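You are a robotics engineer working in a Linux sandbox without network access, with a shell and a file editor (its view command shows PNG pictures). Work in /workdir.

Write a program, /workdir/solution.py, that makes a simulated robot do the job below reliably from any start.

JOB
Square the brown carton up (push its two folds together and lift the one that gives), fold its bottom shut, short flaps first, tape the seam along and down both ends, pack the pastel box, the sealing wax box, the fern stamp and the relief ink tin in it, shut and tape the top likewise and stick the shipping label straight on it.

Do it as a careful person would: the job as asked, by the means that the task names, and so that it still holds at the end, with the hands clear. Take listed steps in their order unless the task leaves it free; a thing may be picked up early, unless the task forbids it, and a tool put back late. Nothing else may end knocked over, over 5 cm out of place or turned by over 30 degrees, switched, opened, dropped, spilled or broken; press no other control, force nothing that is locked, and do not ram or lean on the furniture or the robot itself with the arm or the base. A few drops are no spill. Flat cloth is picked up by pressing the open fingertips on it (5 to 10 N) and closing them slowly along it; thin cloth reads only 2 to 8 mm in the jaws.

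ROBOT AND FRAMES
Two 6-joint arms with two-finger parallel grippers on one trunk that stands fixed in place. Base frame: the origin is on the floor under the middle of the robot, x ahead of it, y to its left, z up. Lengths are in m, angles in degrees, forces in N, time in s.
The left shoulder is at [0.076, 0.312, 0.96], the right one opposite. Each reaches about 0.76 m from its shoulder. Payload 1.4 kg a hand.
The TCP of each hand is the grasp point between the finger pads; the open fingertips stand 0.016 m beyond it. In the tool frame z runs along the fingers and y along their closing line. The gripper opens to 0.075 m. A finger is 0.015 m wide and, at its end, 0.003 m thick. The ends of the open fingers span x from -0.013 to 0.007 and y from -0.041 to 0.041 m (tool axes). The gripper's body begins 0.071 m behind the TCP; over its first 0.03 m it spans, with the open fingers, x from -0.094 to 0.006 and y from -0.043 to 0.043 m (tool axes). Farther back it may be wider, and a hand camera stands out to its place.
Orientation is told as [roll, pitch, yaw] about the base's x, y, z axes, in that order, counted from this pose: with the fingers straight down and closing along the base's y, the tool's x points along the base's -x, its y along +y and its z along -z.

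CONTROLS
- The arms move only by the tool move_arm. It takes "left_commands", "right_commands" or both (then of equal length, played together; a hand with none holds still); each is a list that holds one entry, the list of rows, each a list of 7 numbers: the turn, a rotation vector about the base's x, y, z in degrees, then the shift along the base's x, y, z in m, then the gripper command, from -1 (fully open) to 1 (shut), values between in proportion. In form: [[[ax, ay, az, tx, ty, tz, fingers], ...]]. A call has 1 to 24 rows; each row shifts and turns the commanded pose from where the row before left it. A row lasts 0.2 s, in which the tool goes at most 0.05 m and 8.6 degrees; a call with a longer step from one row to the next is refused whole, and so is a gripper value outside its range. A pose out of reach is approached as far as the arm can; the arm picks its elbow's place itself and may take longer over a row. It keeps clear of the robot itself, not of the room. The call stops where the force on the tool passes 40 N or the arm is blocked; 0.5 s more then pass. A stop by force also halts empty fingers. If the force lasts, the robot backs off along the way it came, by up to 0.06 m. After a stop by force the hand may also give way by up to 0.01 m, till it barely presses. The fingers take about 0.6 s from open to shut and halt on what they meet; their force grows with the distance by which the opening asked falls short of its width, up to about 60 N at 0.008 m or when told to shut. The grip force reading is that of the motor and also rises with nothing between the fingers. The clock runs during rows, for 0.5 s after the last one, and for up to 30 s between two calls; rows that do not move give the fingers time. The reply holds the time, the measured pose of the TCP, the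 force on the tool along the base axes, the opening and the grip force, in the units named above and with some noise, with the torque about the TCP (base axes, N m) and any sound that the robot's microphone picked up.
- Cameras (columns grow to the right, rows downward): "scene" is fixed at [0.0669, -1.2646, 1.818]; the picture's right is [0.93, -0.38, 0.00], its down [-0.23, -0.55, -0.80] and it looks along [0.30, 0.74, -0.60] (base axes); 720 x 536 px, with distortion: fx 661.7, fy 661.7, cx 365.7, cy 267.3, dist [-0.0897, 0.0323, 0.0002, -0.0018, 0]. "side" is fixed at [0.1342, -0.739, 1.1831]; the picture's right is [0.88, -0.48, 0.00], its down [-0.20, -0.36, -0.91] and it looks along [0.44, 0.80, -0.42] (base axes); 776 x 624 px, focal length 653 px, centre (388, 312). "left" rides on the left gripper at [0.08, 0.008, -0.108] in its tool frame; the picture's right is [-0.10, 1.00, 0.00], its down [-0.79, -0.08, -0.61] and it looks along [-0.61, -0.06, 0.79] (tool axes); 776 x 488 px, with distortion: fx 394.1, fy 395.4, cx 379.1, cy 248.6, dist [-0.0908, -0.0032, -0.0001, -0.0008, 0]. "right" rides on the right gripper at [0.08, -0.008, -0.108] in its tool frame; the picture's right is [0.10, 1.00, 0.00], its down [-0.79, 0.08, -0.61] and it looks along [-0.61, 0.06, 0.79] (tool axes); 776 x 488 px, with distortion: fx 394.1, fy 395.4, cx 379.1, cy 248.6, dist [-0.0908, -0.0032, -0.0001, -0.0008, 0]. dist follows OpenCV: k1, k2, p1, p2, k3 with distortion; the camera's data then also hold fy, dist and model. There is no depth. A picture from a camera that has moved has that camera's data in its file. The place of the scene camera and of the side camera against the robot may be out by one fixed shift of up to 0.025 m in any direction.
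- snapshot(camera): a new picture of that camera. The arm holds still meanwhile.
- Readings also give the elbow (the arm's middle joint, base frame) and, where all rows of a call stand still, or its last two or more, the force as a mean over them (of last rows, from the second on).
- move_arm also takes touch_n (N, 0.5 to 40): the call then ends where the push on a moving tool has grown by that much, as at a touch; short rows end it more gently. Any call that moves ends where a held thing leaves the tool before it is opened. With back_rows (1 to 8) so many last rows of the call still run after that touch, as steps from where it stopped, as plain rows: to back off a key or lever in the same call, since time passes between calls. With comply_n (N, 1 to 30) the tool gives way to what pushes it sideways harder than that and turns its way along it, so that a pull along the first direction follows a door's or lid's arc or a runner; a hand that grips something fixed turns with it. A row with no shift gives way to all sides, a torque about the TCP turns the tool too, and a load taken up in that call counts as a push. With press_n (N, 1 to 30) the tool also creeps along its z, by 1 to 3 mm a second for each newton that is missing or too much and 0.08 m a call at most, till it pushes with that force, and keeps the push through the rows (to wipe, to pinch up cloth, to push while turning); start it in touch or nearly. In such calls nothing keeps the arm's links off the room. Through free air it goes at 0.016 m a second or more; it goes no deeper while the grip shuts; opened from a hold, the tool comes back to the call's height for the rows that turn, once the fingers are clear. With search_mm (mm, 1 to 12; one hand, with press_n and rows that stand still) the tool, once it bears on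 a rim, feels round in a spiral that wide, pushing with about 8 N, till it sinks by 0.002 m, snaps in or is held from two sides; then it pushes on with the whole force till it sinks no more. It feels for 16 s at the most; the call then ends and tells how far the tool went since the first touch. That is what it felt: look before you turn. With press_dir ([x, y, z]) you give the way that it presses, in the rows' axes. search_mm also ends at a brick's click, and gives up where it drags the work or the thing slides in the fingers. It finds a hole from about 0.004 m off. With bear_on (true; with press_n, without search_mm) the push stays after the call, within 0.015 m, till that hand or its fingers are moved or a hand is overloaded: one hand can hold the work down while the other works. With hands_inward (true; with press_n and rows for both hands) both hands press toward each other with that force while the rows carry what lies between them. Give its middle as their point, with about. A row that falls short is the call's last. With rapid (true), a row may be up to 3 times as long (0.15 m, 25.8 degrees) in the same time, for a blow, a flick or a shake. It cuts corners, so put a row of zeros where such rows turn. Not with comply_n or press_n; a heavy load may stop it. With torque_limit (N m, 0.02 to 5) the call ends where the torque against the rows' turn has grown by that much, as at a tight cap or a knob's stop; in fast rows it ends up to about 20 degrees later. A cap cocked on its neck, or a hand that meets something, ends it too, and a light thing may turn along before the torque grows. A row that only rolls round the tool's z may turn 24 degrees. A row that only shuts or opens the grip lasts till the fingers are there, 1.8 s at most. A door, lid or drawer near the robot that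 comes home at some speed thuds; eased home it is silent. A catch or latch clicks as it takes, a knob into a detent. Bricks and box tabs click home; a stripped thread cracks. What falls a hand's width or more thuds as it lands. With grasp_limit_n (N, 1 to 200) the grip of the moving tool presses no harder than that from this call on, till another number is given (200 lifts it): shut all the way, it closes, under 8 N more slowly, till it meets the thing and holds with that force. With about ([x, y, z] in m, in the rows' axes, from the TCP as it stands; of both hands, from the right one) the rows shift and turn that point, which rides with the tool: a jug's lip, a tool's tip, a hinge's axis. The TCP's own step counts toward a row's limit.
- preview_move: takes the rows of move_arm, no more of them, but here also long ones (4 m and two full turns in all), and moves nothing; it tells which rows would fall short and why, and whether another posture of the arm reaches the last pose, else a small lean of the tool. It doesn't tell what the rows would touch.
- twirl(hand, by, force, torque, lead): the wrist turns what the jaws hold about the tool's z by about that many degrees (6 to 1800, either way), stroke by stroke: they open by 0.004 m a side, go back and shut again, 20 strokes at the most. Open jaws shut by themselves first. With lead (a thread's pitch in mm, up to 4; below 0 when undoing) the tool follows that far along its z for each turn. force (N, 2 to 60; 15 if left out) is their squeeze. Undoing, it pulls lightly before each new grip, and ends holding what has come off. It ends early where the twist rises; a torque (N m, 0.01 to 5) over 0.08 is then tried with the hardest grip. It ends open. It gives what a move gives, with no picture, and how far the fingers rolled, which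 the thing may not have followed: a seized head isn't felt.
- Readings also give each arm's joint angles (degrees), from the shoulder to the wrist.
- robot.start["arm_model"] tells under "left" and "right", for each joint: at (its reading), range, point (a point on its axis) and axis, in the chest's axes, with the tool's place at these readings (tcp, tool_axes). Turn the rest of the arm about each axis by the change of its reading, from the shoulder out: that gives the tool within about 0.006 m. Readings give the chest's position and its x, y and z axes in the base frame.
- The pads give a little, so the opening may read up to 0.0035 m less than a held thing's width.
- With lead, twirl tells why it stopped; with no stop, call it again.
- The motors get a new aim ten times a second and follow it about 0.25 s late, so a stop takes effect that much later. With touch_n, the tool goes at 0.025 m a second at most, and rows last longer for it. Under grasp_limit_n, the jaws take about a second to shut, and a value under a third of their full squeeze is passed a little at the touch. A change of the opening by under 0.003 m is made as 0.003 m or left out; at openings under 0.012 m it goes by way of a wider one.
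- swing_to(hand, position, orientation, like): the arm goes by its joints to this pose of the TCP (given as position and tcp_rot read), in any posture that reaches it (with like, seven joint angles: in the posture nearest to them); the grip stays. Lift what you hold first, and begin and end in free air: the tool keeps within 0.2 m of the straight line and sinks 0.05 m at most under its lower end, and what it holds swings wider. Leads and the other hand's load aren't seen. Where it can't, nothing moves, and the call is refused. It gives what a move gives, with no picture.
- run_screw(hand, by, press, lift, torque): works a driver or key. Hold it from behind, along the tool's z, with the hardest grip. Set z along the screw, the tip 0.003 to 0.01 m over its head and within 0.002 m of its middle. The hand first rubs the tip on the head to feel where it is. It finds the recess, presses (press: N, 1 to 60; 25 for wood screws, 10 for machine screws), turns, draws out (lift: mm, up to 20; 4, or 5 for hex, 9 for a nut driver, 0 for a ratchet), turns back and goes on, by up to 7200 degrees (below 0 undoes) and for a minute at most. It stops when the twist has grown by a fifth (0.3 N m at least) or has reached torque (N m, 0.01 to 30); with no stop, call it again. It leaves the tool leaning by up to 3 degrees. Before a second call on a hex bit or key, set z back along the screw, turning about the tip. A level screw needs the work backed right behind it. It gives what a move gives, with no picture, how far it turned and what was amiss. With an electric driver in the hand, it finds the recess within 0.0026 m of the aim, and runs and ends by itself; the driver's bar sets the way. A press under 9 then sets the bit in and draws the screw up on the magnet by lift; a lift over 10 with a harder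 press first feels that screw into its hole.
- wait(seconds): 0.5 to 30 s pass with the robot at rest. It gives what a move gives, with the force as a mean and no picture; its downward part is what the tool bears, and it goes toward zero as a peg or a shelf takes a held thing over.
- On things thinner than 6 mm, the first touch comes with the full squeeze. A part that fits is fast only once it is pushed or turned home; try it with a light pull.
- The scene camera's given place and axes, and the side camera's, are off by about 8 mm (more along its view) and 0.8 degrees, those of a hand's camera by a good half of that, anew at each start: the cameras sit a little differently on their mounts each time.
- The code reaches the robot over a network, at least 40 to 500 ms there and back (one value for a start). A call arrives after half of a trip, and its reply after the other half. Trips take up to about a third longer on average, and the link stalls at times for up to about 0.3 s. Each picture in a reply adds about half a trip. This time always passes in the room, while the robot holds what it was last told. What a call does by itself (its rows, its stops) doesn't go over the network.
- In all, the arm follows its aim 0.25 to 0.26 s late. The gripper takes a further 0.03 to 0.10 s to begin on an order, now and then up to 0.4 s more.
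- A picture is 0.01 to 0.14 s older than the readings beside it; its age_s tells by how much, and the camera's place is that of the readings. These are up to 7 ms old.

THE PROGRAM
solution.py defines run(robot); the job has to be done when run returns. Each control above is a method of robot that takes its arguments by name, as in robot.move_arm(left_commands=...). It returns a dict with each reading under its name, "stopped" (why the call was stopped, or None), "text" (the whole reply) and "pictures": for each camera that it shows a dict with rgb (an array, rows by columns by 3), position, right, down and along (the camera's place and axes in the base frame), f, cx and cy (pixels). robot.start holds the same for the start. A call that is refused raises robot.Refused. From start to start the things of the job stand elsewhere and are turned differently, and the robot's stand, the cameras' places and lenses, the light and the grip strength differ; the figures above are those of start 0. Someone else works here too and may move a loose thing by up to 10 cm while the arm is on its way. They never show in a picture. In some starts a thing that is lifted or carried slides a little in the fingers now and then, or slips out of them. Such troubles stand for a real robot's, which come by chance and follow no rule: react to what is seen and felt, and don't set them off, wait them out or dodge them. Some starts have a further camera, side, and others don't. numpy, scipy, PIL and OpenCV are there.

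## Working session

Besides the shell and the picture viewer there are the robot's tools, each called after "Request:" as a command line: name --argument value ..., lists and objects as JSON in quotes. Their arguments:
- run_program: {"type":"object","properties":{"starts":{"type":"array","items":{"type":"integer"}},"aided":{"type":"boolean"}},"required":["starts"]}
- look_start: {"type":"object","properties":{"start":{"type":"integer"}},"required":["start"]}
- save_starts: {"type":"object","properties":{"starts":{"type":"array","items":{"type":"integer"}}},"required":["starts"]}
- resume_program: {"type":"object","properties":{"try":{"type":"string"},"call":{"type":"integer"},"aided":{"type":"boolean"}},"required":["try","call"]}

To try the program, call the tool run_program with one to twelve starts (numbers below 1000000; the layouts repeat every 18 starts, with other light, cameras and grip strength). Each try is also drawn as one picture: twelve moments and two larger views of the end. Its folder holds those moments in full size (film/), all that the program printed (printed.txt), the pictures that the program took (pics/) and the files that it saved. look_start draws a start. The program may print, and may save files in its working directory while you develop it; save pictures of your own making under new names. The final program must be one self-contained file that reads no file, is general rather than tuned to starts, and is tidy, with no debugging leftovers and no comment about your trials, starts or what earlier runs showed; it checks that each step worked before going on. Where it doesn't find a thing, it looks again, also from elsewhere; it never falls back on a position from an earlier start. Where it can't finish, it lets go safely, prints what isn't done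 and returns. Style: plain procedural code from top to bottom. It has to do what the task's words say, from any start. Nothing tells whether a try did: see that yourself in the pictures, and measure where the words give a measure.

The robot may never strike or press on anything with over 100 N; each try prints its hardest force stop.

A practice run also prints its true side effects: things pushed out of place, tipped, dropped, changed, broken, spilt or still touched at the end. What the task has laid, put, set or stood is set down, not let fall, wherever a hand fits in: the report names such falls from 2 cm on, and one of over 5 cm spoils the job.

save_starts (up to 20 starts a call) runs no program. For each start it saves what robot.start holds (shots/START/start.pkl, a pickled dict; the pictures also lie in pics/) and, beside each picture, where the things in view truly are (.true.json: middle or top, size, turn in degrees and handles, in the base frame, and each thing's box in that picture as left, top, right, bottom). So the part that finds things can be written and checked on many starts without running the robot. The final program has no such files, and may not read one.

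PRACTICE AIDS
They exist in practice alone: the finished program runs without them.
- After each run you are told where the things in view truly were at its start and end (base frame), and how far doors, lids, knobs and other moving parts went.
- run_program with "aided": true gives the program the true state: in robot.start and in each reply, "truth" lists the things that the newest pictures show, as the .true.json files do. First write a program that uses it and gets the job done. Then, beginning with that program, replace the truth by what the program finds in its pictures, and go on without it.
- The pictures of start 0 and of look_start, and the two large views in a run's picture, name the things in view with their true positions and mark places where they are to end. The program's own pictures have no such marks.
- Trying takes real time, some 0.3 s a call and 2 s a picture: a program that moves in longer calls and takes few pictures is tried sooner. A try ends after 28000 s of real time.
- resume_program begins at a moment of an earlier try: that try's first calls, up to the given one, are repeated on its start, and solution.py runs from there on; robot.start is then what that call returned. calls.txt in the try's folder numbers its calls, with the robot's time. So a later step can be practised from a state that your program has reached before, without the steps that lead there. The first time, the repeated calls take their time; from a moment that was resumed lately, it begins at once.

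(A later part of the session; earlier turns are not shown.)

```bash
cd /workdir; cat p/5_carton.py
```

```text
# ---------------------------------------------------------------- making up the carton

FLAT = {"lying": True, "square": 2, "foot": 0, "flaps": np.zeros(4)}
LYING = {**FLAT, "square": 90}
STANDING = {"lying": False, "square": 90, "flaps": np.zeros(4)}
FOLD_LIFTER, FOLD_JAWS = axes(vector(0.1, sind(30), -cosd(30)), Y), 0.044
LEDGE = np.array([-0.121, 0.07, 0])  # where the lower layer of the flat carton juts out under the upper one


def placed(spot, moments):
    return [{hand: place(spot, pose) for hand, pose in moment.items()} for moment in moments]


def suits(spots, moments, width=0.03):
    """Scores of spots for moments that are given in their frame."""
    return rate(placed(spots, moments), surroundings(), TABLE_TOP, width)


def room(spots, overhang=0.015, **state):
    """Scores of spots as places for the carton in some state: clear of other things and firmly on the table."""
    P = at(spots[..., None, :], within(g.carton["spot"], carton_points(**state)))
    depth = within(g.table, P)[..., :2].min((-1, -2))
    return 400 * np.minimum(distance(P, surroundings()).min(-1) - 0.008, depth + overhang)


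def choose_spot(what, wish, turns, *scorers):
    """The spot that suits all scorers and lies nearest to a wish."""
    spots = options(np.arange(0.26, 0.56, 0.01), np.arange(-0.32, 0.17, 0.02), turns).T
    score = np.full(len(spots), 5.0)
    for scorer in scorers:
        score = np.minimum(score, scorer(spots))
        rank = score - 12 * norm((spots - wish) * [1, 1, 0.003])
        keep = np.argsort(-rank)[:max(60, (score > 0).sum())]
        spots, score, rank = spots[keep], score[keep], rank[keep]
    D.plan = score[0]
    log("   spot", what, spots[0], score[0])
    return best(spots, rank + 100 * (score > -4) - 50, what)


def drag_pose(hand, x, y, heading, lean, up=0):
    return with_point(vector(x, y * SIDE[hand], 0.008 + up), leaning(heading, lean), (0.006, 0, 0.016))


def drag(goal):
    """Slides the flat carton to a spot under the fingertips of both hands."""
    spots = np.linspace(g.carton["spot"], goal, 5)
    styles, poses = options((-0.08, 0, 0.07), (0.06, 0.09, 0.12), range(-90, 91, 10), range(15, 46, 5)), {}
    for hand in SIDE:
        x, y, heading, lean = styles
        score = suits(spots[::2, None], [{hand: drag_pose(hand, *styles, up)} for up in (0, 0.04)]).min(0)
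        aside = np.abs(heading + goal[2] - azimuth(origin(goal) - shoulder(hand)))
        style = best(styles.T, np.minimum(score, 6) + 4 - 0.05 * np.abs(lean - 25) - 0.015 * aside + 30 * (y - 0.12),
                     "slide the carton", -3)
        poses[hand] = partial(drag_pose, hand, *style)
    approach({hand: place(spots[0], poses[hand](0.06)) for hand in SIDE}, dict.fromkeys(SIDE, 0.03), 0.03)
    spots[0] = g.carton["spot"]
    act(**{hand: poses[hand](0.012) for hand in SIDE})
    settle(*SIDE, within=0.003)
    act(**{hand: (*poses[hand]()[:2], -6 * Z) for hand in SIDE}, rows=5)
    paths = {hand: [place(spot, poses[hand]())[:2] for spot in spots] for hand in SIDE}
    g.states = [{"spot": spot} for spot in spots[::-4]]
    go(**{hand: [(*pose, 2.4 * unit(path[-1][0] - path[0][0]) - 6 * Z) for pose in path[1:]] + [path[-1]]
          for hand, path in paths.items()}, step=0.008, rows=3)
    g.carton["spot"] = goal
    act(**{hand: poses[hand](0.06) for hand in SIDE})
    locate_carton()


def act(left=None, right=None, **options):
    """Like go, for poses in the carton's frame."""
    def convert(path):
        return [convert(pose) for pose in path] if isinstance(path, list) else path and place(g.carton["spot"], path)

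    go(convert(left), convert(right), **options)


def approach(poses, jaws, leeway=0.015):
    """Takes hands to poses near the carton and sees that it is still there."""
    travel(**poses, jaws=jaws)
    if locate_carton() > leeway:
        raise Trouble("the carton has moved")


def fold_pose(angle, radius=0.133, up=0, push=ZERO):
    """The pad of the right hand's lower finger at the flat carton's right fold, with its wall raised by an angle."""
    low = np.interp(angle, (120, 150), (0.003, -0.0055))
    P = vector(-0.097, -0.035 - radius * cosd(angle), radius * sind(angle) - low + up)
    R = about(Y, 0.4 * np.clip(angle - 60, 0, 40)) @ FOLD_LIFTER
    return with_point(P, R, (0, -FOLD_JAWS / 2, 0.016), push)


def ledge_pose(spot, shift=ZERO, roll=0, push=0):
    """The left fingertips at the flat carton's ledge, rolled back to let the upper layer rise."""
    R = axes(vector(sind(20), np.interp(spot[..., 1], (-0.3, -0.2), (-0.45, -0.3)), -cosd(20)), X)
    return place(spot, with_point(LEDGE + shift, about(-Y, roll) @ R, (0.006, 0, 0.016), -push * Z))


def flat_spot():
    """Where the carton can be squared up."""
    def reach(spots):
        moments = [{"left": ledge_pose(spots, roll=roll), "right": place(spots, fold_pose(angle, radius))}
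                   for angle, radius, roll in ((2, 0.16, 0), (60, 0.133, 13))]
        return rate(moments + [{"right": place(spots, fold_pose(146))}], surroundings(), TABLE_TOP, 0.02)

    return choose_spot("square the carton up", g.carton["spot"], range(-45, 26, 5), partial(room, overhang=0.04, **FLAT),
                       lambda spots: 400 * (within(g.table, at(spots, LEDGE))[:, 0] - 0.022),
                       lambda spots: room(beside(spots, 0, SHORT + 0.058), 1, **{**FLAT, "square": 146}), reach)


def lay_ready():
    """Slides the flat carton to where it can be squared up, round what is in the way."""
    goal = flat_spot()
    for _ in range(7):
        spot = g.carton["spot"]
        if norm((goal - spot) * [1, 1, 0.003]) < 0.014:
            return
        ways = np.vstack([goal, (spot + goal) / 2 + options(*[np.arange(-3, 4) * 0.02] * 2, (-16, -8, 0, 8, 16)).T])
        legs = np.concatenate([np.linspace(spot, ways, 5), np.linspace(ways, goal, 5)])
        score = np.minimum(room(legs, 0.07, **FLAT), min(room(spot, 0.07, **FLAT), 0)).min(0)
        way = ways[np.argmax(score - 5 * norm((ways - goal) * [1, 1, 0.003]))]
        attempt(drag, spot + (way - spot) / max(1, norm((way - spot) * [1, 1, 0.004]) / 0.16))


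def square_up():
    """Holds the flat carton's lower layer, pushes the right fold toward the left one and lifts it over the top."""
    def holding(ahead, up, roll=0, push=0, aside=0):
        return ledge_pose(spot, vector(ahead, aside, level["left"] + up), roll, push)

    def lifting(angle, radius=0.133, up=0, push=ZERO):
        return place(flat(), fold_pose(angle, radius, level["right"] + up, push))

    def flat():
        return beside(g.carton["spot"], 0, SHORT * (cosd(g.carton["square"]) - 1))

    begun = g.carton["square"]
    if abs(begun - 90) < 22:
        return
    if begun < 10:
        lay_ready()
    spot, level, roll = flat(), dict.fromkeys(SIDE, 0), 13 * (begun > 10)
    first = (2, 0.158) if begun < 17 else (begun - 14, 0.133)
    approach({"left": holding(-0.016, 0.05, roll), "right": lifting(*first, 0.05)}, {"left": 0, "right": FOLD_JAWS})
    spot = flat()
    go(left=holding(-0.016, 0.012, roll), right=lifting(*first, 0.012))
    settle(*SIDE, within=0.003)
    go(left=holding(-0.016, 0, roll, 1.5), right=lifting(*first, 0, -1.5 * Z), step=0.004)
    level = {hand: np.clip(measured(hand)[0][2] - g.want[hand][0][2], -0.007, 0.007) for hand in SIDE}
    log("   level", level)
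    go(left=holding(-0.016, 0.006, roll), right=lifting(*first, 0.02), rows=2)
    for ahead in (-0.008, 0.002, 0.01):
        go(left=holding(ahead, 0.006, roll), step=0.003)
        settle("left")
    go(left=holding(0.012, -0.002, roll), step=0.002)
    ahead, aside, up = (measured("left")[0] - holding(0, 0, roll)[0]) @ about(Z, spot[2])
    log("   ledge", ahead, aside, up)
    go(left=holding(ahead, up - 0.006, roll, 10, aside), rows=5)
    g.carton["spot"] = beside(g.carton["spot"], 0.01, 0)
    locate_carton()
    g.states = [{"spot": beside(flat(), 0, SHORT * (1 - cosd(angle))), "square": angle} for angle in (90, 65, 40, 18, 2)]
    go(right=lifting(*first, 0.001), step=0.006)
    settle("right")
    if begun < 17:
        go(right=[lifting(2, 0.134)] + [lifting(2, 0.134, push=3 * Y)] * 2, step=0.004, rows=2)
    for angles in ((6,), (14, 24), (40, 60, 80), (95, 110, 125)):
        angles = np.maximum(angles, begun)
        go(left=[holding(ahead, up - 0.006, np.interp(angle, (0, 19, 95, 125), (0, 13, 13, 16)), 10, aside) for angle in angles],
           right=[lifting(angle, push=np.interp(angle, (24, 60), (4, 1)) * Y) for angle in angles], step=0.008)
    go(left=holding(ahead - 0.005, up + 0.005, 16, 0, aside), rows=2)
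    back_off("left", 0.07, TABLE_TOP + carton_solids(spot=beside(flat(), 0, SHORT + 0.058), square=146), lifting(146))
    go(right=[lifting(angle, push=-2 * Z) for angle in (135, 146)], step=0.008)
    g.reply = g.robot.wait(seconds=3)
    go(right=[lifting(angle) for angle in (135, 120, 105, 90, 75)] + [lifting(75, up=0.04)], step=0.015)
    park("right")
    locate_carton("left")
    if abs(g.carton["square"] - 90) > 22:
        raise Trouble("the carton is not square")


def flap_pose(start, end, foot, square, heading, aside, droop, rise, share, lift=0, back=0):
    """The left hand on the upper long flap of the lying carton, which has gone a share of the way to standing."""
    spot = start + (end - start) * [share, share, min(1, 1.5 * share)]
    tipped = about(Y, 90 * share)
    P = vector(-0.106 - back, 0.7 * back - SHORT * cosd(square) - aside, 0.0718)
    height = foot * sind(90 * share) + (SHORT + CARD) * cosd(90 * share) + lift
    R = about(Y, droop * max(0, 1 - 4 * share) - rise * max(0, 4 * share - 3)) @ about(Z, -heading) @ axes(X, Z)
    return place(spot, (apply(tipped, P) + height * Z, tipped @ R))


def stand_up(goal):
    """Takes the lying carton by its upper long flap and stands it on its far end."""
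    if not g.carton["lying"]:
        return
    foot = carton_level({**g.carton, **STANDING})
    styles = options((25, 35, 45, 55, 65), (-0.08, -0.06, -0.03, 0), (0, 6, 12, 18), (0, 6, 12))

    def pose(*args):
        return flap_pose(g.carton["spot"], goal, foot, g.carton["square"], *args)

    stations = (0, 0, 0.055), (0,), (0.5, 0.012), (0.75, 0.012), (1, 0.012), (1, 0, 0.05)
    score = rate([{"left": pose(*styles, *station)} for station in stations], surroundings() + TABLE_TOP)
    heading, aside, droop, rise = styles
    style = best(styles.T, np.minimum(score, 8) - 0.2 * (droop + rise) - 0.02 * np.abs(heading - 40) + 10 * aside,
                 "stand the carton up", -9)
    park("right")
    approach({"left": pose(*style, 0, 0, 0.055)}, {"left": 0.05})
    go(left=pose(*style, 0, 0, 0.045))
    settle("left", within=0.003)
    go(left=pose(*style, 0), step=0.015)
    go(jaws={"left": 0}, rows=4)
    holds("left", 0.001, 0.008)
    g.states = [{"lying": False, "spot": goal}, {}]
    go(left=[pose(*style, share, 0.012) for share in (0.1, 0.2, 0.33, 0.5, 0.66, 0.8, 0.9, 1)], step=0.025, turn=6)
    go(left=pose(*style, 1, -0.002), step=0.005)
    go(jaws={"left": 0.05}, rows=4)
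    go(left=pose(*style, 1, 0, 0.05))
    locate_carton("left")
    if g.carton["lying"]:
        raise Trouble("the carton does not stand")


def clamp_pose(hand, P, lean, push=0, gap=0):
    """The pad of the open hand's outer finger on an end wall, abreast of a point of the carton's frame."""
    side = SIDE[hand]
    R = axes(vector(sind(lean), -0.65 * side, -cosd(lean)), Y)
    ahead = 1.2 * gap * (hand == "left" and lean > 60)  # keeps the camera off the trunk
    return with_point(P + vector(ahead, side * (LONG + CARD + gap), 0), R, (0, side * 0.0375, 0.016), -side * push * Y)


def transfer(stations, state):
    """Clamps the carton between both hands and takes it to a state through stations: (spot, point in its frame, lean)."""
    def poses(spot, P, lean, push=0, gap=0, up=0):
        return {hand: place(spot, clamp_pose(hand, P + up * Z, lean, push, gap)) for hand in SIDE}

    start, end = stations()[0], stations()[-1]
    approach(poses(*start, 0, 0.025, 0.03), dict.fromkeys(SIDE, 0.075))
    start, g.states = stations()[0], [state, {}]
    go(**poses(*start, 0, 0.012))
    settle(*SIDE, within=0.003)
    go(**poses(*start, 2), step=0.004, rows=4)
    go(**poses(*start, 5), rows=4)
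    for station in stations()[1:]:
        go(**poses(*station, 5), step=0.012, turn=4)
    go(**poses(*end, 5, 0, -0.004), rows=2)
    go(**poses(*end), rows=4)
    go(**poses(*end, 0, 0.015, 0.01))
    go(**poses(*end, 0, 0.03, 0.05))
    locate_carton("left")


def lying_stations(goal):
    """The way of the hands that take the lying carton to another spot."""
    start, P = g.carton["spot"], vector(0, 0, 0.122)
    first = P - 0.05 * cosd(g.carton["square"]) * Y
    return [(start + share * (goal - start), first + lift * Z, 26)
            for share, lift in ((0, 0), (0.05, 0.008), (0.5, 0.01), (1, 0.008), (1, 0))]


def toppling_stations(goal):
    """The way of the hands that lay the standing carton down on its far wall."""
    start, edge = beside(g.carton["spot"], SHORT + CARD, 0), beside(goal, -TUBE, 0)
    held = vector(-0.1218, 0, TUBE + 0.028)
    return [(start + share * (edge - start), about(Y, angle) @ held + lift * Z, lean) for share, angle, lift, lean in (
        (0, 0, 0, 70), (0.05, 15, 0.004, 63), (0.3, 35, 0.012, 52), (0.65, 50, 0.012, 39), (1, 60, 0.01, 30),
        (1, 65, -0.002, 26), (1, 78, -0.002, 26), (1, 90, 0, 26))]


def lying_fit(spots):
    """Scores of spots as places from which the lying carton can be stood up."""
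    styles, lying = options((30, 45, 60), (-0.08, -0.04), (5, 12), [0]), spots[:, None]
    moments = [{"left": flap_pose(lying, lying, TUBE, 90, *styles, 0, 0, back)} for back in (0, 0.055)]
    return rate(moments, surroundings() + TABLE_TOP).max(1)


def lying_spot(stations, wish, **state):
    """Where the carton, taken along the given stations, can lie to be stood up."""
    def clamping(spots):
        moments = [{hand: place(spot, clamp_pose(hand, P, lean)) for hand in SIDE}
                   for spot, P, lean in stations(spots)[:1:-2]]
        return rate(moments, surroundings() + TABLE_TOP, width=0.075)

    return choose_spot("lay the carton down", wish, range(-50, 1, 5), partial(room, overhang=0.04, **state), clamping,
                       lying_fit)


def standing_spot(wish, foot, moments):
    """Where the carton can stand with its long walls across the way ahead, for moments in its frame."""
    return choose_spot("stand the carton", wish, range(-15, 16, 5), partial(room, **STANDING, foot=foot),
                       partial(suits, moments=moments))


def flap_push(hand, kind, level, square, angle, width=None, gap=0, up=0, push=0):
    """The outer finger's pad on a hand's short or long flap, folded by an angle: pose, contact, hinge, way out."""
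    side = SIDE[hand]
    if kind == "short":
        along = vector(sind(square), -cosd(square), 0)
        out = unit(Y + (np.cross(Z, along) - Y) * np.clip(1 - angle / 40, 0, 1))
        hinge = vector(0, side * (LONG + CARD / 2), level + SHORT_CREASE) + 0.012 * along
        along, lean = np.cross(out, Z), np.interp(angle, (20, 90), (42, 28))
        R = (about(Z, -side * np.interp(angle, (60, 115), (0, 50)))
             @ about(along, -side * np.interp(angle, (0, 60, 115), (8, 16, 4)))
             @ axes(along * sind(lean) - Z * cosd(lean), out))
    else:
        out, aside = X, np.interp(angle, (40, 70), (0.008, 0.014))
        hinge = vector(side * (SHORT + CARD / 2), side * aside, level + LONG_CREASE)
        R = about(Y, np.interp(angle, (0, 50, 90), (8, 20, 12))) @ leaning(-90, 52)
        R = R if hand == "left" else about(Y, -28) @ leaning(-90, 0)
    out = side * out
    normal, width = out * cosd(angle) + Z * sind(angle), flap_jaws(hand, kind, angle) if width is None else width
    point = vector(np.clip(-0.03 * normal @ R[:, 0], -0.012, 0.007), round(R[:, 1] @ out) * width / 2, 0.016)
    gap += CARD / 2 + 0.02 * max(0, R[:, 2] @ normal)
    P = hinge + (0.057 if kind == "short" else 0.059) * (Z * cosd(angle) - out * sind(angle)) + gap * normal + up * Z
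    slope = angle - np.interp(angle, (40, 65), (0, 12)) * (kind == "long" and hand == "left")
    return with_point(P, R, point, -push * (out * cosd(slope) + Z * sind(slope))), point, hinge, out


def flap_jaws(hand, kind, angle):
    """The opening at which the inner finger keeps clear of both flaps."""
    if kind == "short":
        return np.interp(angle, (45, 65, 95), (0.05, 0.04, 0))
    return np.interp(angle, (10, 40, 62, 75), (0.045, 0.03, 0.03, 0.03 * (hand == "left")))


def folding_moments(kind, foot):
    level = BODY if foot else TUBE
    return [{hand: flap_push(hand, kind, level, 90, angle, up=up)[0] for hand in SIDE}
            for angle, up in ((0, 0.04), (0, 0), (60, 0), (150 if kind == "short" else 30, 0))]


def swing_flaps(kind, goal, enough, seconds, states):
    """Folds both short or both long flaps in, following their give, and holds them till the creases have set.

    The flaps go to the goal, or at least far enough, and may end in any of the states.  The near long flap leads.
    """
    level, square = carton_level(g.carton), g.carton["square"]
    jaws, angles = {hand: flap_jaws(hand, kind, 0) for hand in SIDE}, dict.fromkeys(SIDE, 0)

    def poses(angles, **options):
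        return {hand: place(g.carton["spot"], flap_push(hand, kind, level, square, angles[hand], jaws[hand], **options)[0])
                for hand in SIDE}

    approach(poses(angles, gap=0.015, up=0.04), jaws)
    square, g.states = g.carton["square"], states
    settle(*SIDE, within=0.003)
    go(**poses(angles, gap=0.012), step=0.01)
    settle(*SIDE, within=0.003)
    go(**poses(dict.fromkeys(SIDE, 5), push=3), step=0.006)
    for _ in range(24):
        last, angles, pushes = angles, {}, {}
        for hand in SIDE:
            _, point, hinge, out = flap_push(hand, kind, level, square, last[hand], opening(hand))
            arm = within(g.carton["spot"], point_of(hand, point)) - hinge
            angles[hand] = np.degrees(np.arctan2(-arm @ out, arm[2])) + 2
            normal = about(Z, g.carton["spot"][2]) @ (out * cosd(angles[hand]) + Z * sind(angles[hand]))
            pushes[hand] = np.clip(-force(hand) @ normal, 2, 11 if kind == "short" else 8)
        least = min(angles.values())
        log("      est", ints(angles.values()), ints(pushes.values()))
        if least > goal - 7 or least > enough and all(angles[hand] < last[hand] + 1.5 for hand in SIDE):
            break
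        stride, moves = 11 if least < 40 else 16.5, {}
        jaws = {hand: flap_jaws(hand, kind, least if kind == "short" else angles[hand]) for hand in SIDE}
        for hand in SIDE:
            target = min(goal, angles[hand] + stride, least + stride + 8)
            if kind == "long" and hand == "left":
                target = min(target, max(angles["right"] + 6, 45))
            push = pushes[hand] * np.interp(angles[hand] - last[hand], (3, stride), (1.1, 0.85))
            moves[hand] = poses(dict.fromkeys(SIDE, target), push=push)[hand]
        go(**moves, jaws=jaws, step=0.008, rows=2)
    else:
        raise Trouble("the flaps do not fold")
    if kind == "short":
        go(**poses({hand: angles[hand] + 6 for hand in SIDE}, push=max(pushes.values()) + 1.5), rows=2)
    g.reply = g.robot.wait(seconds=seconds)
    return poses


def fold_short_flaps():
    states = [{"square": 90, "flaps": np.r_[g.carton["flaps"][:2], shorts]} for shorts in ((92, 92), (0, 92), (92, 0), (0, 0))]
    poses, inward = swing_flaps("short", 152, 125, 15, states), dict.fromkeys(SIDE, 110)
    go(**poses(inward, up=0.045), step=0.02)
    go(**poses(inward, up=0.09))
    locate_carton("left")
    if min(g.carton["flaps"][2:]) < 60:
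        raise Trouble("the short flaps do not stay down")


def long_folds(*pairs):
    """States of the carton with its near and its far long flap at pairs of angles."""
    return [{"flaps": np.r_[pair, 90.0, 90]} for pair in pairs]


def fold_long_flaps():
    swing_flaps("long", 100, 80, 8, long_folds((52, 52), (48, 24), (24, 48), (0, 40), (40, 0), (0, 0)))
    ahead = about(Z, g.carton["spot"][2]) @ X
    go(**{hand: [(measured(hand)[0] + up * (Z + 0.2 * side * ahead), g.want[hand][1]) for up in (0.01, 0.07)]
          for hand, side in SIDE.items()}, step=0.015)
    locate_carton("left")
    if min(g.carton["flaps"]) < 33:
        raise Trouble("the long flaps do not stay down")


def long_fold(side):
    """How far the near (-1) or the far (1) long flap is folded in."""
    return np.where(side > 0, g.carton["flaps"][1], g.carton["flaps"][0])


def pinch_pose(spot, side, aside, lean, back=0, lift=0):
    """The left hand on the near or the far long flap of the standing carton."""
    folded = about(Y, -side * long_fold(side))
    R = folded @ leaning(-90, lean)
    P = vector(side * (SHORT + CARD / 2), aside, carton_level(g.carton) + LONG_CREASE + lift) + folded @ (0.055 * Z)
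    return place(spot, (P - back * unit(R[..., 2] - folded @ Z), R))


def turn_to(goal):
    """Takes the standing carton by a long flap to another spot."""
    styles = options((1, -1), (-0.03, 0, 0.03), (20, 30, 40, 50))
    if norm((goal - g.carton["spot"]) * [1, 1, 0.004]) < 0.012:
        return
    spots = np.linspace(g.carton["spot"], goal, 3)
    score = rate([{"left": pinch_pose(spot, *styles, back)} for spot in spots for back in (0, 0.05)], surroundings())
    score = np.minimum(score, rate([{"left": pinch_pose(spots[0], *styles)}], carton_solids()[6:]) + 3)
    score -= 0.1 * long_fold(styles[0])
    style = best(styles.T, score - 30 * np.abs(styles[1]) - 0.05 * np.abs(styles[2] - 40), "turn the carton", -5)
    park("right")
    approach({"left": pinch_pose(spots[0], *style, 0.05)}, {"left": 0.04})
    settle("left", within=0.003)
    spots = np.linspace(g.carton["spot"], goal, 5)
    g.states = [{"spot": spot} for spot in spots[::-4]]
    go(left=pinch_pose(spots[0], *style), step=0.015)
    go(jaws={"left": 0}, rows=4)
    holds("left", 0.001, 0.008)
    go(left=[pinch_pose(spot, *style, 0, 0.006) for spot in spots], step=0.02, turn=5)
    go(left=pinch_pose(goal, *style), rows=2)
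    go(jaws={"left": 0.04}, rows=4)
    go(left=pinch_pose(goal, *style, 0.06))
    if locate_carton("left") > 0.025:
        raise Trouble("the carton has not come along")
```

```bash
cd /workdir; cat p/6_tape.py p/8_run.py
```

```text
# ---------------------------------------------------------------- the tape gun

GUN_BALLS = np.array([(0.02, 0, 0, 0.02), (0.06, 0, 0, 0.02), (0.27, -0.005, 0, 0.038), (0.293, -0.03, 0, 0.016)]
                     + [(*(HUB + about(Z, turn) @ X * 0.026), 0.034) for turn in range(0, 360, 60)])
GUN_SLOPES = np.arange(40, 91, 5.0)


def gun_grip(slope, flip=1):
    """The hand on the gun's handle, in the gun's frame; flipped, the camera is on the side of the roll."""
    return vector(0.095 - 0.005 * flip, 0, -0.006 + 0.002 * flip), axes(vector(cosd(slope), 0, -sind(slope)), flip * Y)


TAPING_GRIP = gun_grip(80, -1)


def on_gun(spot, grip, up=0):
    return place(spot, (grip[0] + (GUN_HEIGHT + up) * Z, grip[1]))


def note_gun(grip):
    """Takes note of how the right hand holds the gun, or with None that it is empty."""
    g.grip, g.load["right"], g.carried["right"] = grip, EMPTY, np.zeros((0, 4))
    if grip:
        p, R = grip
        g.load["right"] = 4.5, ([0.175, 0.015, 0] - p) @ R, (ROLLER - p) @ R
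        g.carried["right"] = np.c_[(GUN_BALLS[:, :3] - p) @ R, GUN_BALLS[:, 3]]


def gun_reach(spots, grip):
    return rate([{"right": on_gun(spots, grip, up)} for up in (0, 0.06)], surroundings(["gun"]) + carton_solids(),
                TABLE_TOP, 0.06)


def take_gun(grip):
    """Closes the right hand on the gun's handle."""
    travel(right=on_gun(g.gun, grip, 0.075), jaws={"right": 0.06})
    settle("right", within=0.003)
    spot = fit_gun([shoot("right")], g.gun)
    if spot is None:
        g.gun = seek(find_gun, "right", beside(g.gun, *HUB[:2]), 0.13)
        raise Trouble("the gun has moved")
    g.gun = spot
    go(right=on_gun(spot, grip), step=0.015)
    settle("right")
    go(jaws={"right": 0}, rows=5, grasp_limit_n=200)
    holds("right", 0.016, 0.027)
    note_gun(grip)
    g.stand, g.gun = spot, None


def lay_gun(spot):
    """Sets the gun down at a spot that it is held over, and lets go."""
    grip = g.grip
    go(right=on_gun(spot, grip, 0.02), step=0.02, turn=5)
    go(right=on_gun(spot, grip, -0.002), step=0.006)
    note_gun(None)
    g.gun = spot
    go(right=on_gun(spot, grip), rows=3)
    go(jaws={"right": 0.06}, rows=4)
    go(right=on_gun(spot, grip, 0.075), step=0.02)


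def move_gun(goal):
    """Lays the gun down elsewhere."""
    score = gun_reach(np.linspace(g.gun, goal, 3)[:, None], gun_grip(GUN_SLOPES)).min(0)
    grip = gun_grip(best(GUN_SLOPES, score - 0.1 * np.abs(GUN_SLOPES - 70), "move the gun", -6))
    hub = beside(g.gun, *HUB[:2])
    take_gun(grip)
    go(right=[on_gun(beside(spot, *-HUB[:2]), grip, 0.025) for spot in np.linspace(hub, beside(goal, *HUB[:2]), 4)],
       step=0.015, turn=5)
    lay_gun(goal)
    g.gun = seek(find_gun, "right", beside(goal, *HUB[:2]), 0.1)
    if norm((g.gun - goal) * [1, 1, 0.002]) > 0.035:
        raise Trouble("the gun does not lie where it should")


def gun_stand():
    """A spot for the gun far to the right, where it can be gripped for taping."""
    hubs = options(np.arange(0.26, 0.6, 0.015), np.arange(-0.66, -0.2, 0.015), range(15, 100, 5)).T
    spots = beside(hubs, *-HUB[:2])
    P = at(spots[:, None], GUN_BALLS[2:, :3] + GUN_HEIGHT * Z)
    score = 400 * np.minimum(within(g.table, P)[..., :2].min((1, 2)) - 0.035,
                             (distance(P, surroundings(["gun"]) + carton_solids()) - GUN_BALLS[2:, 3]).min(1) - 0.01)
    spots, P, score = spots[score > 0], P[score > 0], score[score > 0]
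    score = np.minimum(score, gun_reach(spots, TAPING_GRIP) - 2)
    return best(spots, np.where(score > 0, 0.3 * np.minimum(score, 4) + 40 * (P @ [0.4, -1, 0]).min(1), -1),
                "lay the gun ready")


def roller_pose(level, along, up, slope, push=ZERO):
    """The hand that holds the gun's roller in the plane of the seam, with the handle at a slope."""
    R = np.c_[Y * cosd(slope) - Z * sind(slope), -Y * sind(slope) - Z * cosd(slope), -X]
    return vector(0, along, level + up) + R @ (g.grip[0] - ROLLER), R @ g.grip[1], push


def press_pose(level, x, y, heading, lean, push=ZERO, up=0):
    """The left fingertips on the shut top."""
    return with_point(vector(x, y, level + 0.0525 + up), leaning(heading, lean), (0.007, 0, 0.016), push)


def taping_fit(spots):
    """Scores of spots as places to tape the standing carton's seam."""
    level, gun, g.gun = carton_level(g.carton), g.gun, None
    note_gun(TAPING_GRIP)
    g.carried["right"][0, 3] = 0.075  # the handle has to pass well clear of the left elbow
    first, second = press_pose(level, 0, 0.04, -90, 48), press_pose(level, 0.053, 0.045, -146, 72)
    moments = [{"left": left, "right": roller_pose(level, *station)} for left, *station in (
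        (first, -0.138, -0.006, 52), (first, -0.03, 0.063, 70), (second, 0.087, 0.063, 98), (second, 0.116, 0.072, 132),
        (second, 0.129, 0.056, 143), (second, 0.119, 0.002, 143), (second, 0.15, 0.1, 115))]
    score = suits(spots, moments, 0.02)
    note_gun(None)
    g.gun = gun
    return score


def taping_spot():
    """Where the long flaps can be folded and the seam be taped, with some leeway."""
    def leeway(spots):
        return np.min([taping_fit(spots + shift * X) for shift in (-0.008, 0.008)], 0) + 1

    foot = g.carton["foot"]
    toppling = [{hand: clamp_pose(hand, vector(-0.0483, 0, TUBE + 0.028), 70) for hand in SIDE}] * (not foot)
    return choose_spot("tape the carton", (0.46, -0.1, 48), range(30, 67, 3), partial(room, overhang=0.035, **STANDING, foot=foot),
                       partial(suits, moments=folding_moments("long", foot)), leeway,
                       lambda spots: suits(spots, toppling, 0.075) + 4)


def ready_gun():
    move_gun(gun_stand())


def return_gun():
    """Lays the gun back where it was found, unless the carton is in the way."""
    hubs = np.linspace(beside(g.gun, *HUB[:2]), beside(g.home, *HUB[:2]), 5)
    P = at(beside(hubs, *-HUB[:2])[:, None], GUN_BALLS[:, :3] + GUN_HEIGHT * Z)
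    if (distance(P, carton_solids()) - GUN_BALLS[:, 3]).min() > 0.012:
        move_gun(g.home)


def roll_shift():
    """How far ahead of its place the right camera sees the rim of the roll, with the gun held for taping."""
    picture, (p, R), shifts = shoot("right"), measured("right"), np.arange(0.017, -0.017, -0.0002)
    P = vector(0.1354 + shifts[:, None], np.linspace(0.015, 0.025, 7), 0.0235)
    yellow = tint(seen(picture, p + (P - g.grip[0]) @ g.grip[1] @ R.T)[0].mean(1))[:, 1]
    log("   roll shift", 1000 * shifts[4 + (yellow[:-8] - yellow[8:]).argmax()], (yellow[:-8] - yellow[8:]).max())
    return shifts[4 + (yellow[:-8] - yellow[8:]).argmax()]


def stow_gun():
    """Lays the gun down where it was taken, or finds it if it has left the hand."""
    if g.grip and opening("right") < 0.012:
        under = np.r_[point_of("right", g.load["right"][1])[:2], g.stand[2]]
        note_gun(None)
        g.gun = beside(under, *-HUB[:2])
        g.gun = seek(find_gun, "right", under, 0.13)
    elif g.grip:
        travel(right=on_gun(g.stand, g.grip, 0.065))
        lay_gun(g.stand)


def shut_flaps():
    """Presses both long flaps down with the left hand and keeps them there; tells the carton's level as felt."""
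    level = carton_level(g.carton)

    def pose(angle, push, up=0):
        width = np.interp(angle, (48, 72), (0.075, 0.044))
        up += (SHORT + CARD / 2 - width / 2) * cosd(angle) / sind(angle)
        return {"left": place(g.carton["spot"], press_pose(level, 0, 0.04, -90, 48, -push * (Z + 0.15 * Y), up)), "jaws": {"left": width}}

    travel(**pose(45, 0, 0.035))
    if locate_carton() > 0.015:
        raise Trouble("the carton has moved")
    settle("left", within=0.003)
    g.states = long_folds((90, 90), (52, 52), (90, 24), (24, 90), (48, 24), (24, 48))
    for angle, push in ((50, 2), (62, 5), (75, 8), (90, 10), (90, 12)):
        go(**pose(angle, push), step=0.008, rows=3)
    higher = measured("left")[0][2] - g.want["left"][0][2]
    if higher > 0.014:
        raise Trouble("the flaps do not shut")
    return level + min(higher, 0.004)


def run_tape(left_level):
    """Runs the gun up the right wall, along the seam and down the left wall, while the left hand holds the top.

    Tells whether the tape was heard to unroll on both walls, and not to part between them.
    """
    level, bias, felt = carton_level(g.carton), np.zeros(3), np.zeros(3)

    def roll(along, up, slope, onto=ZERO, push=0, feel=False, step=0.006, **options):
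        p, R, F = roller_pose(level, along, up, slope, push * onto)
        act(right=(p + felt + bias, R, F), step=step, turn=5, **options)
        miss = vector(0, along, level + up) + felt - within(g.carton["spot"], point_of("right", g.load["right"][2]))
        log("      roller", ints(1000 * (vector(0, along, up) - miss)), true_roller())
        if norm(miss) > 0.04 or norm(rotvec(measured("right")[1] @ g.want["right"][1].T)) > 12:
            raise Trouble("the gun is caught")
        bias[:] += 0.6 * (miss - onto * (miss @ onto))
        felt[:] -= feel * onto * (miss @ onto)

    seam, edge = partial(press_pose, left_level, 0, 0.04, -90, 48), partial(press_pose, left_level, 0.053, 0.045, -146, 72)
    travel(right=place(g.carton["spot"], roller_pose(level, -0.144, 0.005, 56)))
    roll(-0.138, -0.006, 52, step=0.015)
    if abs(roll_shift()) > 0.003:
        raise Trouble("the gun has slid in the fingers")
    roll(-0.133, -0.007, 52)
    g.heard = []
    roll(-0.119, -0.007, 52, Y, 2.5, True, step=0.004, left=seam(-12 * Z - 2 * Y))
    roll(-0.119, -0.007, 52, Y, 5, rows=4, left=seam(-13 * Z - 4 * Y))
    roll(-0.119, 0.014, 52, Y, 5.2)
    first, g.heard = g.heard, []
    roll(-0.119, 0.034, 52, Y, 5.4, True)
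    roll(-0.122, 0.04, 52, Y, rows=3, left=seam(-11 * Z - 1.5 * Y))
    for station in ((-0.128, 0.06, 58), (-0.116, 0.075, 64), (-0.09, 0.074, 70), (-0.088, 0.064, 70, -Z, 2),
                    (-0.086, 0.063, 70, -Z, 5, True), (-0.08, 0.063, 70, -Z, 6, True), (-0.03, 0.063, 72, -Z, 6, True)):
        roll(*station)
    act(left=[seam(up=0.005), press_pose(left_level, 0.01, 0.05, -90, 52, up=0.03)])
    act(left=press_pose(left_level, 0.06, 0.05, -146, 72, up=0.03), jaws={"left": 0})
    act(left=edge(up=0.012))
    settle("left", within=0.003)
    act(left=edge(-9 * Z), rows=4)
    roll(0.03, 0.063, 82, -Z, 6, True)
    roll(0.087, 0.063, 98, -Z, 6, True)
    roll(0.089, 0.065, 100, -Z, rows=3)
    for station in ((0.097, 0.074, 115), (0.116, 0.072, 132), (0.129, 0.056, 143), (0.128, 0.037, 144)):
        roll(*station)
    middle, g.heard = g.heard, []
    roll(0.119, 0.035, 144, -Y, 2, left=edge(Y - 11 * Z))
    roll(0.119, 0.033, 144, -Y, 5, rows=3, left=edge(3 * Y - 11 * Z))
    roll(0.119, 0.018, 144, -Y, 5.5)
    roll(0.119, 0, 143, -Y, 5.5, True)
    last = g.heard[:]
    roll(0.122, -0.002, 142, -Y, rows=3, left=edge(-9 * Z))
    for station in ((0.129, 0, 133), (0.131, 0, 125), (0.133, 0, 115), (0.15, 0, 115)):
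        roll(*station)
    roll(0.15, 0.1, 115, step=0.015)
    act(left=edge(up=0.005), rows=3)
    back_off("left", 0.08, other=place(g.carton["spot"], roller_pose(level, 0.08, 0.115, 100)))
    roll(0, 0.13, 80, step=0.03)
    log("   heard", first, middle, last)
    return "rip" in first and "rip" in last and "snap" not in middle + last


def tape_seam():
    """Takes the gun, shuts the long flaps, tapes them and lays the gun down again."""
    if gun_reach(g.gun, TAPING_GRIP) < 1:
        ready_gun()
    take_gun(TAPING_GRIP)
    note_gun((g.grip[0] - roll_shift() * X, about(Y, -2) @ g.grip[1]))  # the gun droops a little
    go(right=on_gun(g.stand, g.grip, 0.065), step=0.02)
    whole = run_tape(shut_flaps())
    p, R, _ = roller_pose(carton_level(g.carton), -0.16, 0.11, 72)
    act(right=(p - 0.06 * X, R), step=0.03, turn=6)
    stow_gun()
    locate_carton("left")
    if not whole or min(g.carton["flaps"][:2]) < 75:
        raise Trouble("the tape does not hold the flaps from end to end")


# ---------------------------------------------------------------- the job

def withdraw(*more):
    """Draws the hands out of the work and sets down what they carry."""
    def leave(hand):
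        if hand in working:
            go(**{hand: measured(hand)}, rows=2)
            if not (g.held and g.held.hand == hand or {"left": g.label, "right": g.grip}[hand] is not None):
                go(jaws={hand: min(max(opening(hand) + 0.012, g.jaws[hand]), 0.075)}, rows=2, grasp_limit_n=200)
            back_off(hand)
            working.remove(hand)
            if hand in g.astray:
                rejoin(hand)

    working, tips = set(SIDE), {hand: point_of(hand) for hand in SIDE}
    for step in [partial(leave, hand) for hand in 2 * list(SIDE)] + [partial(put_back, tips), stow_gun, *more]:
        try:
            step()
        except Trouble as trouble:
            print("While withdrawing:", trouble)


def attempt(step, *args):
    """Does a step.  If it fails, withdraws, sees what has become of the carton and tries again."""
    for failures in range(4):
        try:
            if failures:
                withdraw()
                park("left", "right")
                locate_carton("left")
            return step(*args)
        except Trouble as trouble:
            print(f"{step.__name__.replace('_', ' ')}: {trouble}")
            log("RETRY", step.__name__, trouble)
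    raise GiveUp(step.__name__.replace("_", " "))


def lay_for_standing():
    if lying_fit(g.carton["spot"][None])[0] < 2:
        goal = lying_spot(lying_stations, g.carton["spot"])
        transfer(partial(lying_stations, goal), {"spot": goal})


def topple():
    if g.carton["lying"]:
        return
    state = {**LYING, "foot": 90}
    goal = lying_spot(toppling_stations, (0.48, -0.14, -10), **state)
    transfer(partial(toppling_stations, goal), {**state, "spot": goal})
    if not g.carton["lying"]:
        raise Trouble("the carton does not lie")


def folding_spot():
    return standing_spot((0.44, -0.06, 0), g.carton["foot"], folding_moments("short", g.carton["foot"]))


def shut_and_tape():
    """Takes the carton to where it can be taped, folds the long flaps if they are not down, and tapes them."""
    if min(g.carton["flaps"][:2]) < 33:
        turn_to(taping_spot())
        fold_long_flaps()
    if min(g.carton["flaps"][:2]) < 70 and taping_fit(g.carton["spot"]) < -2:
        turn_to(taping_spot())
    tape_seam()


def close_end():
    attempt(turn_to, folding_spot())
    attempt(fold_short_flaps)
    attempt(shut_and_tape)


def job():
    survey()
    clear_goods()
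    attempt(ready_gun)
    attempt(square_up)
    attempt(lay_for_standing)
    attempt(stand_up, folding_spot())
    close_end()
    attempt(topple)
    attempt(stand_up, packing_spot())
    for name in SLOTS:
        attempt(pack, name)
    close_end()
    attempt(stick_label)
    attempt(press_label)
    attempt(return_gun)
    park("left", "right")


def run(robot):
    begin(robot)
    try:
        job()
    except (Trouble, GiveUp, robot.Refused) as trouble:
        print("The job is not done:", trouble)
        withdraw(return_label)
```

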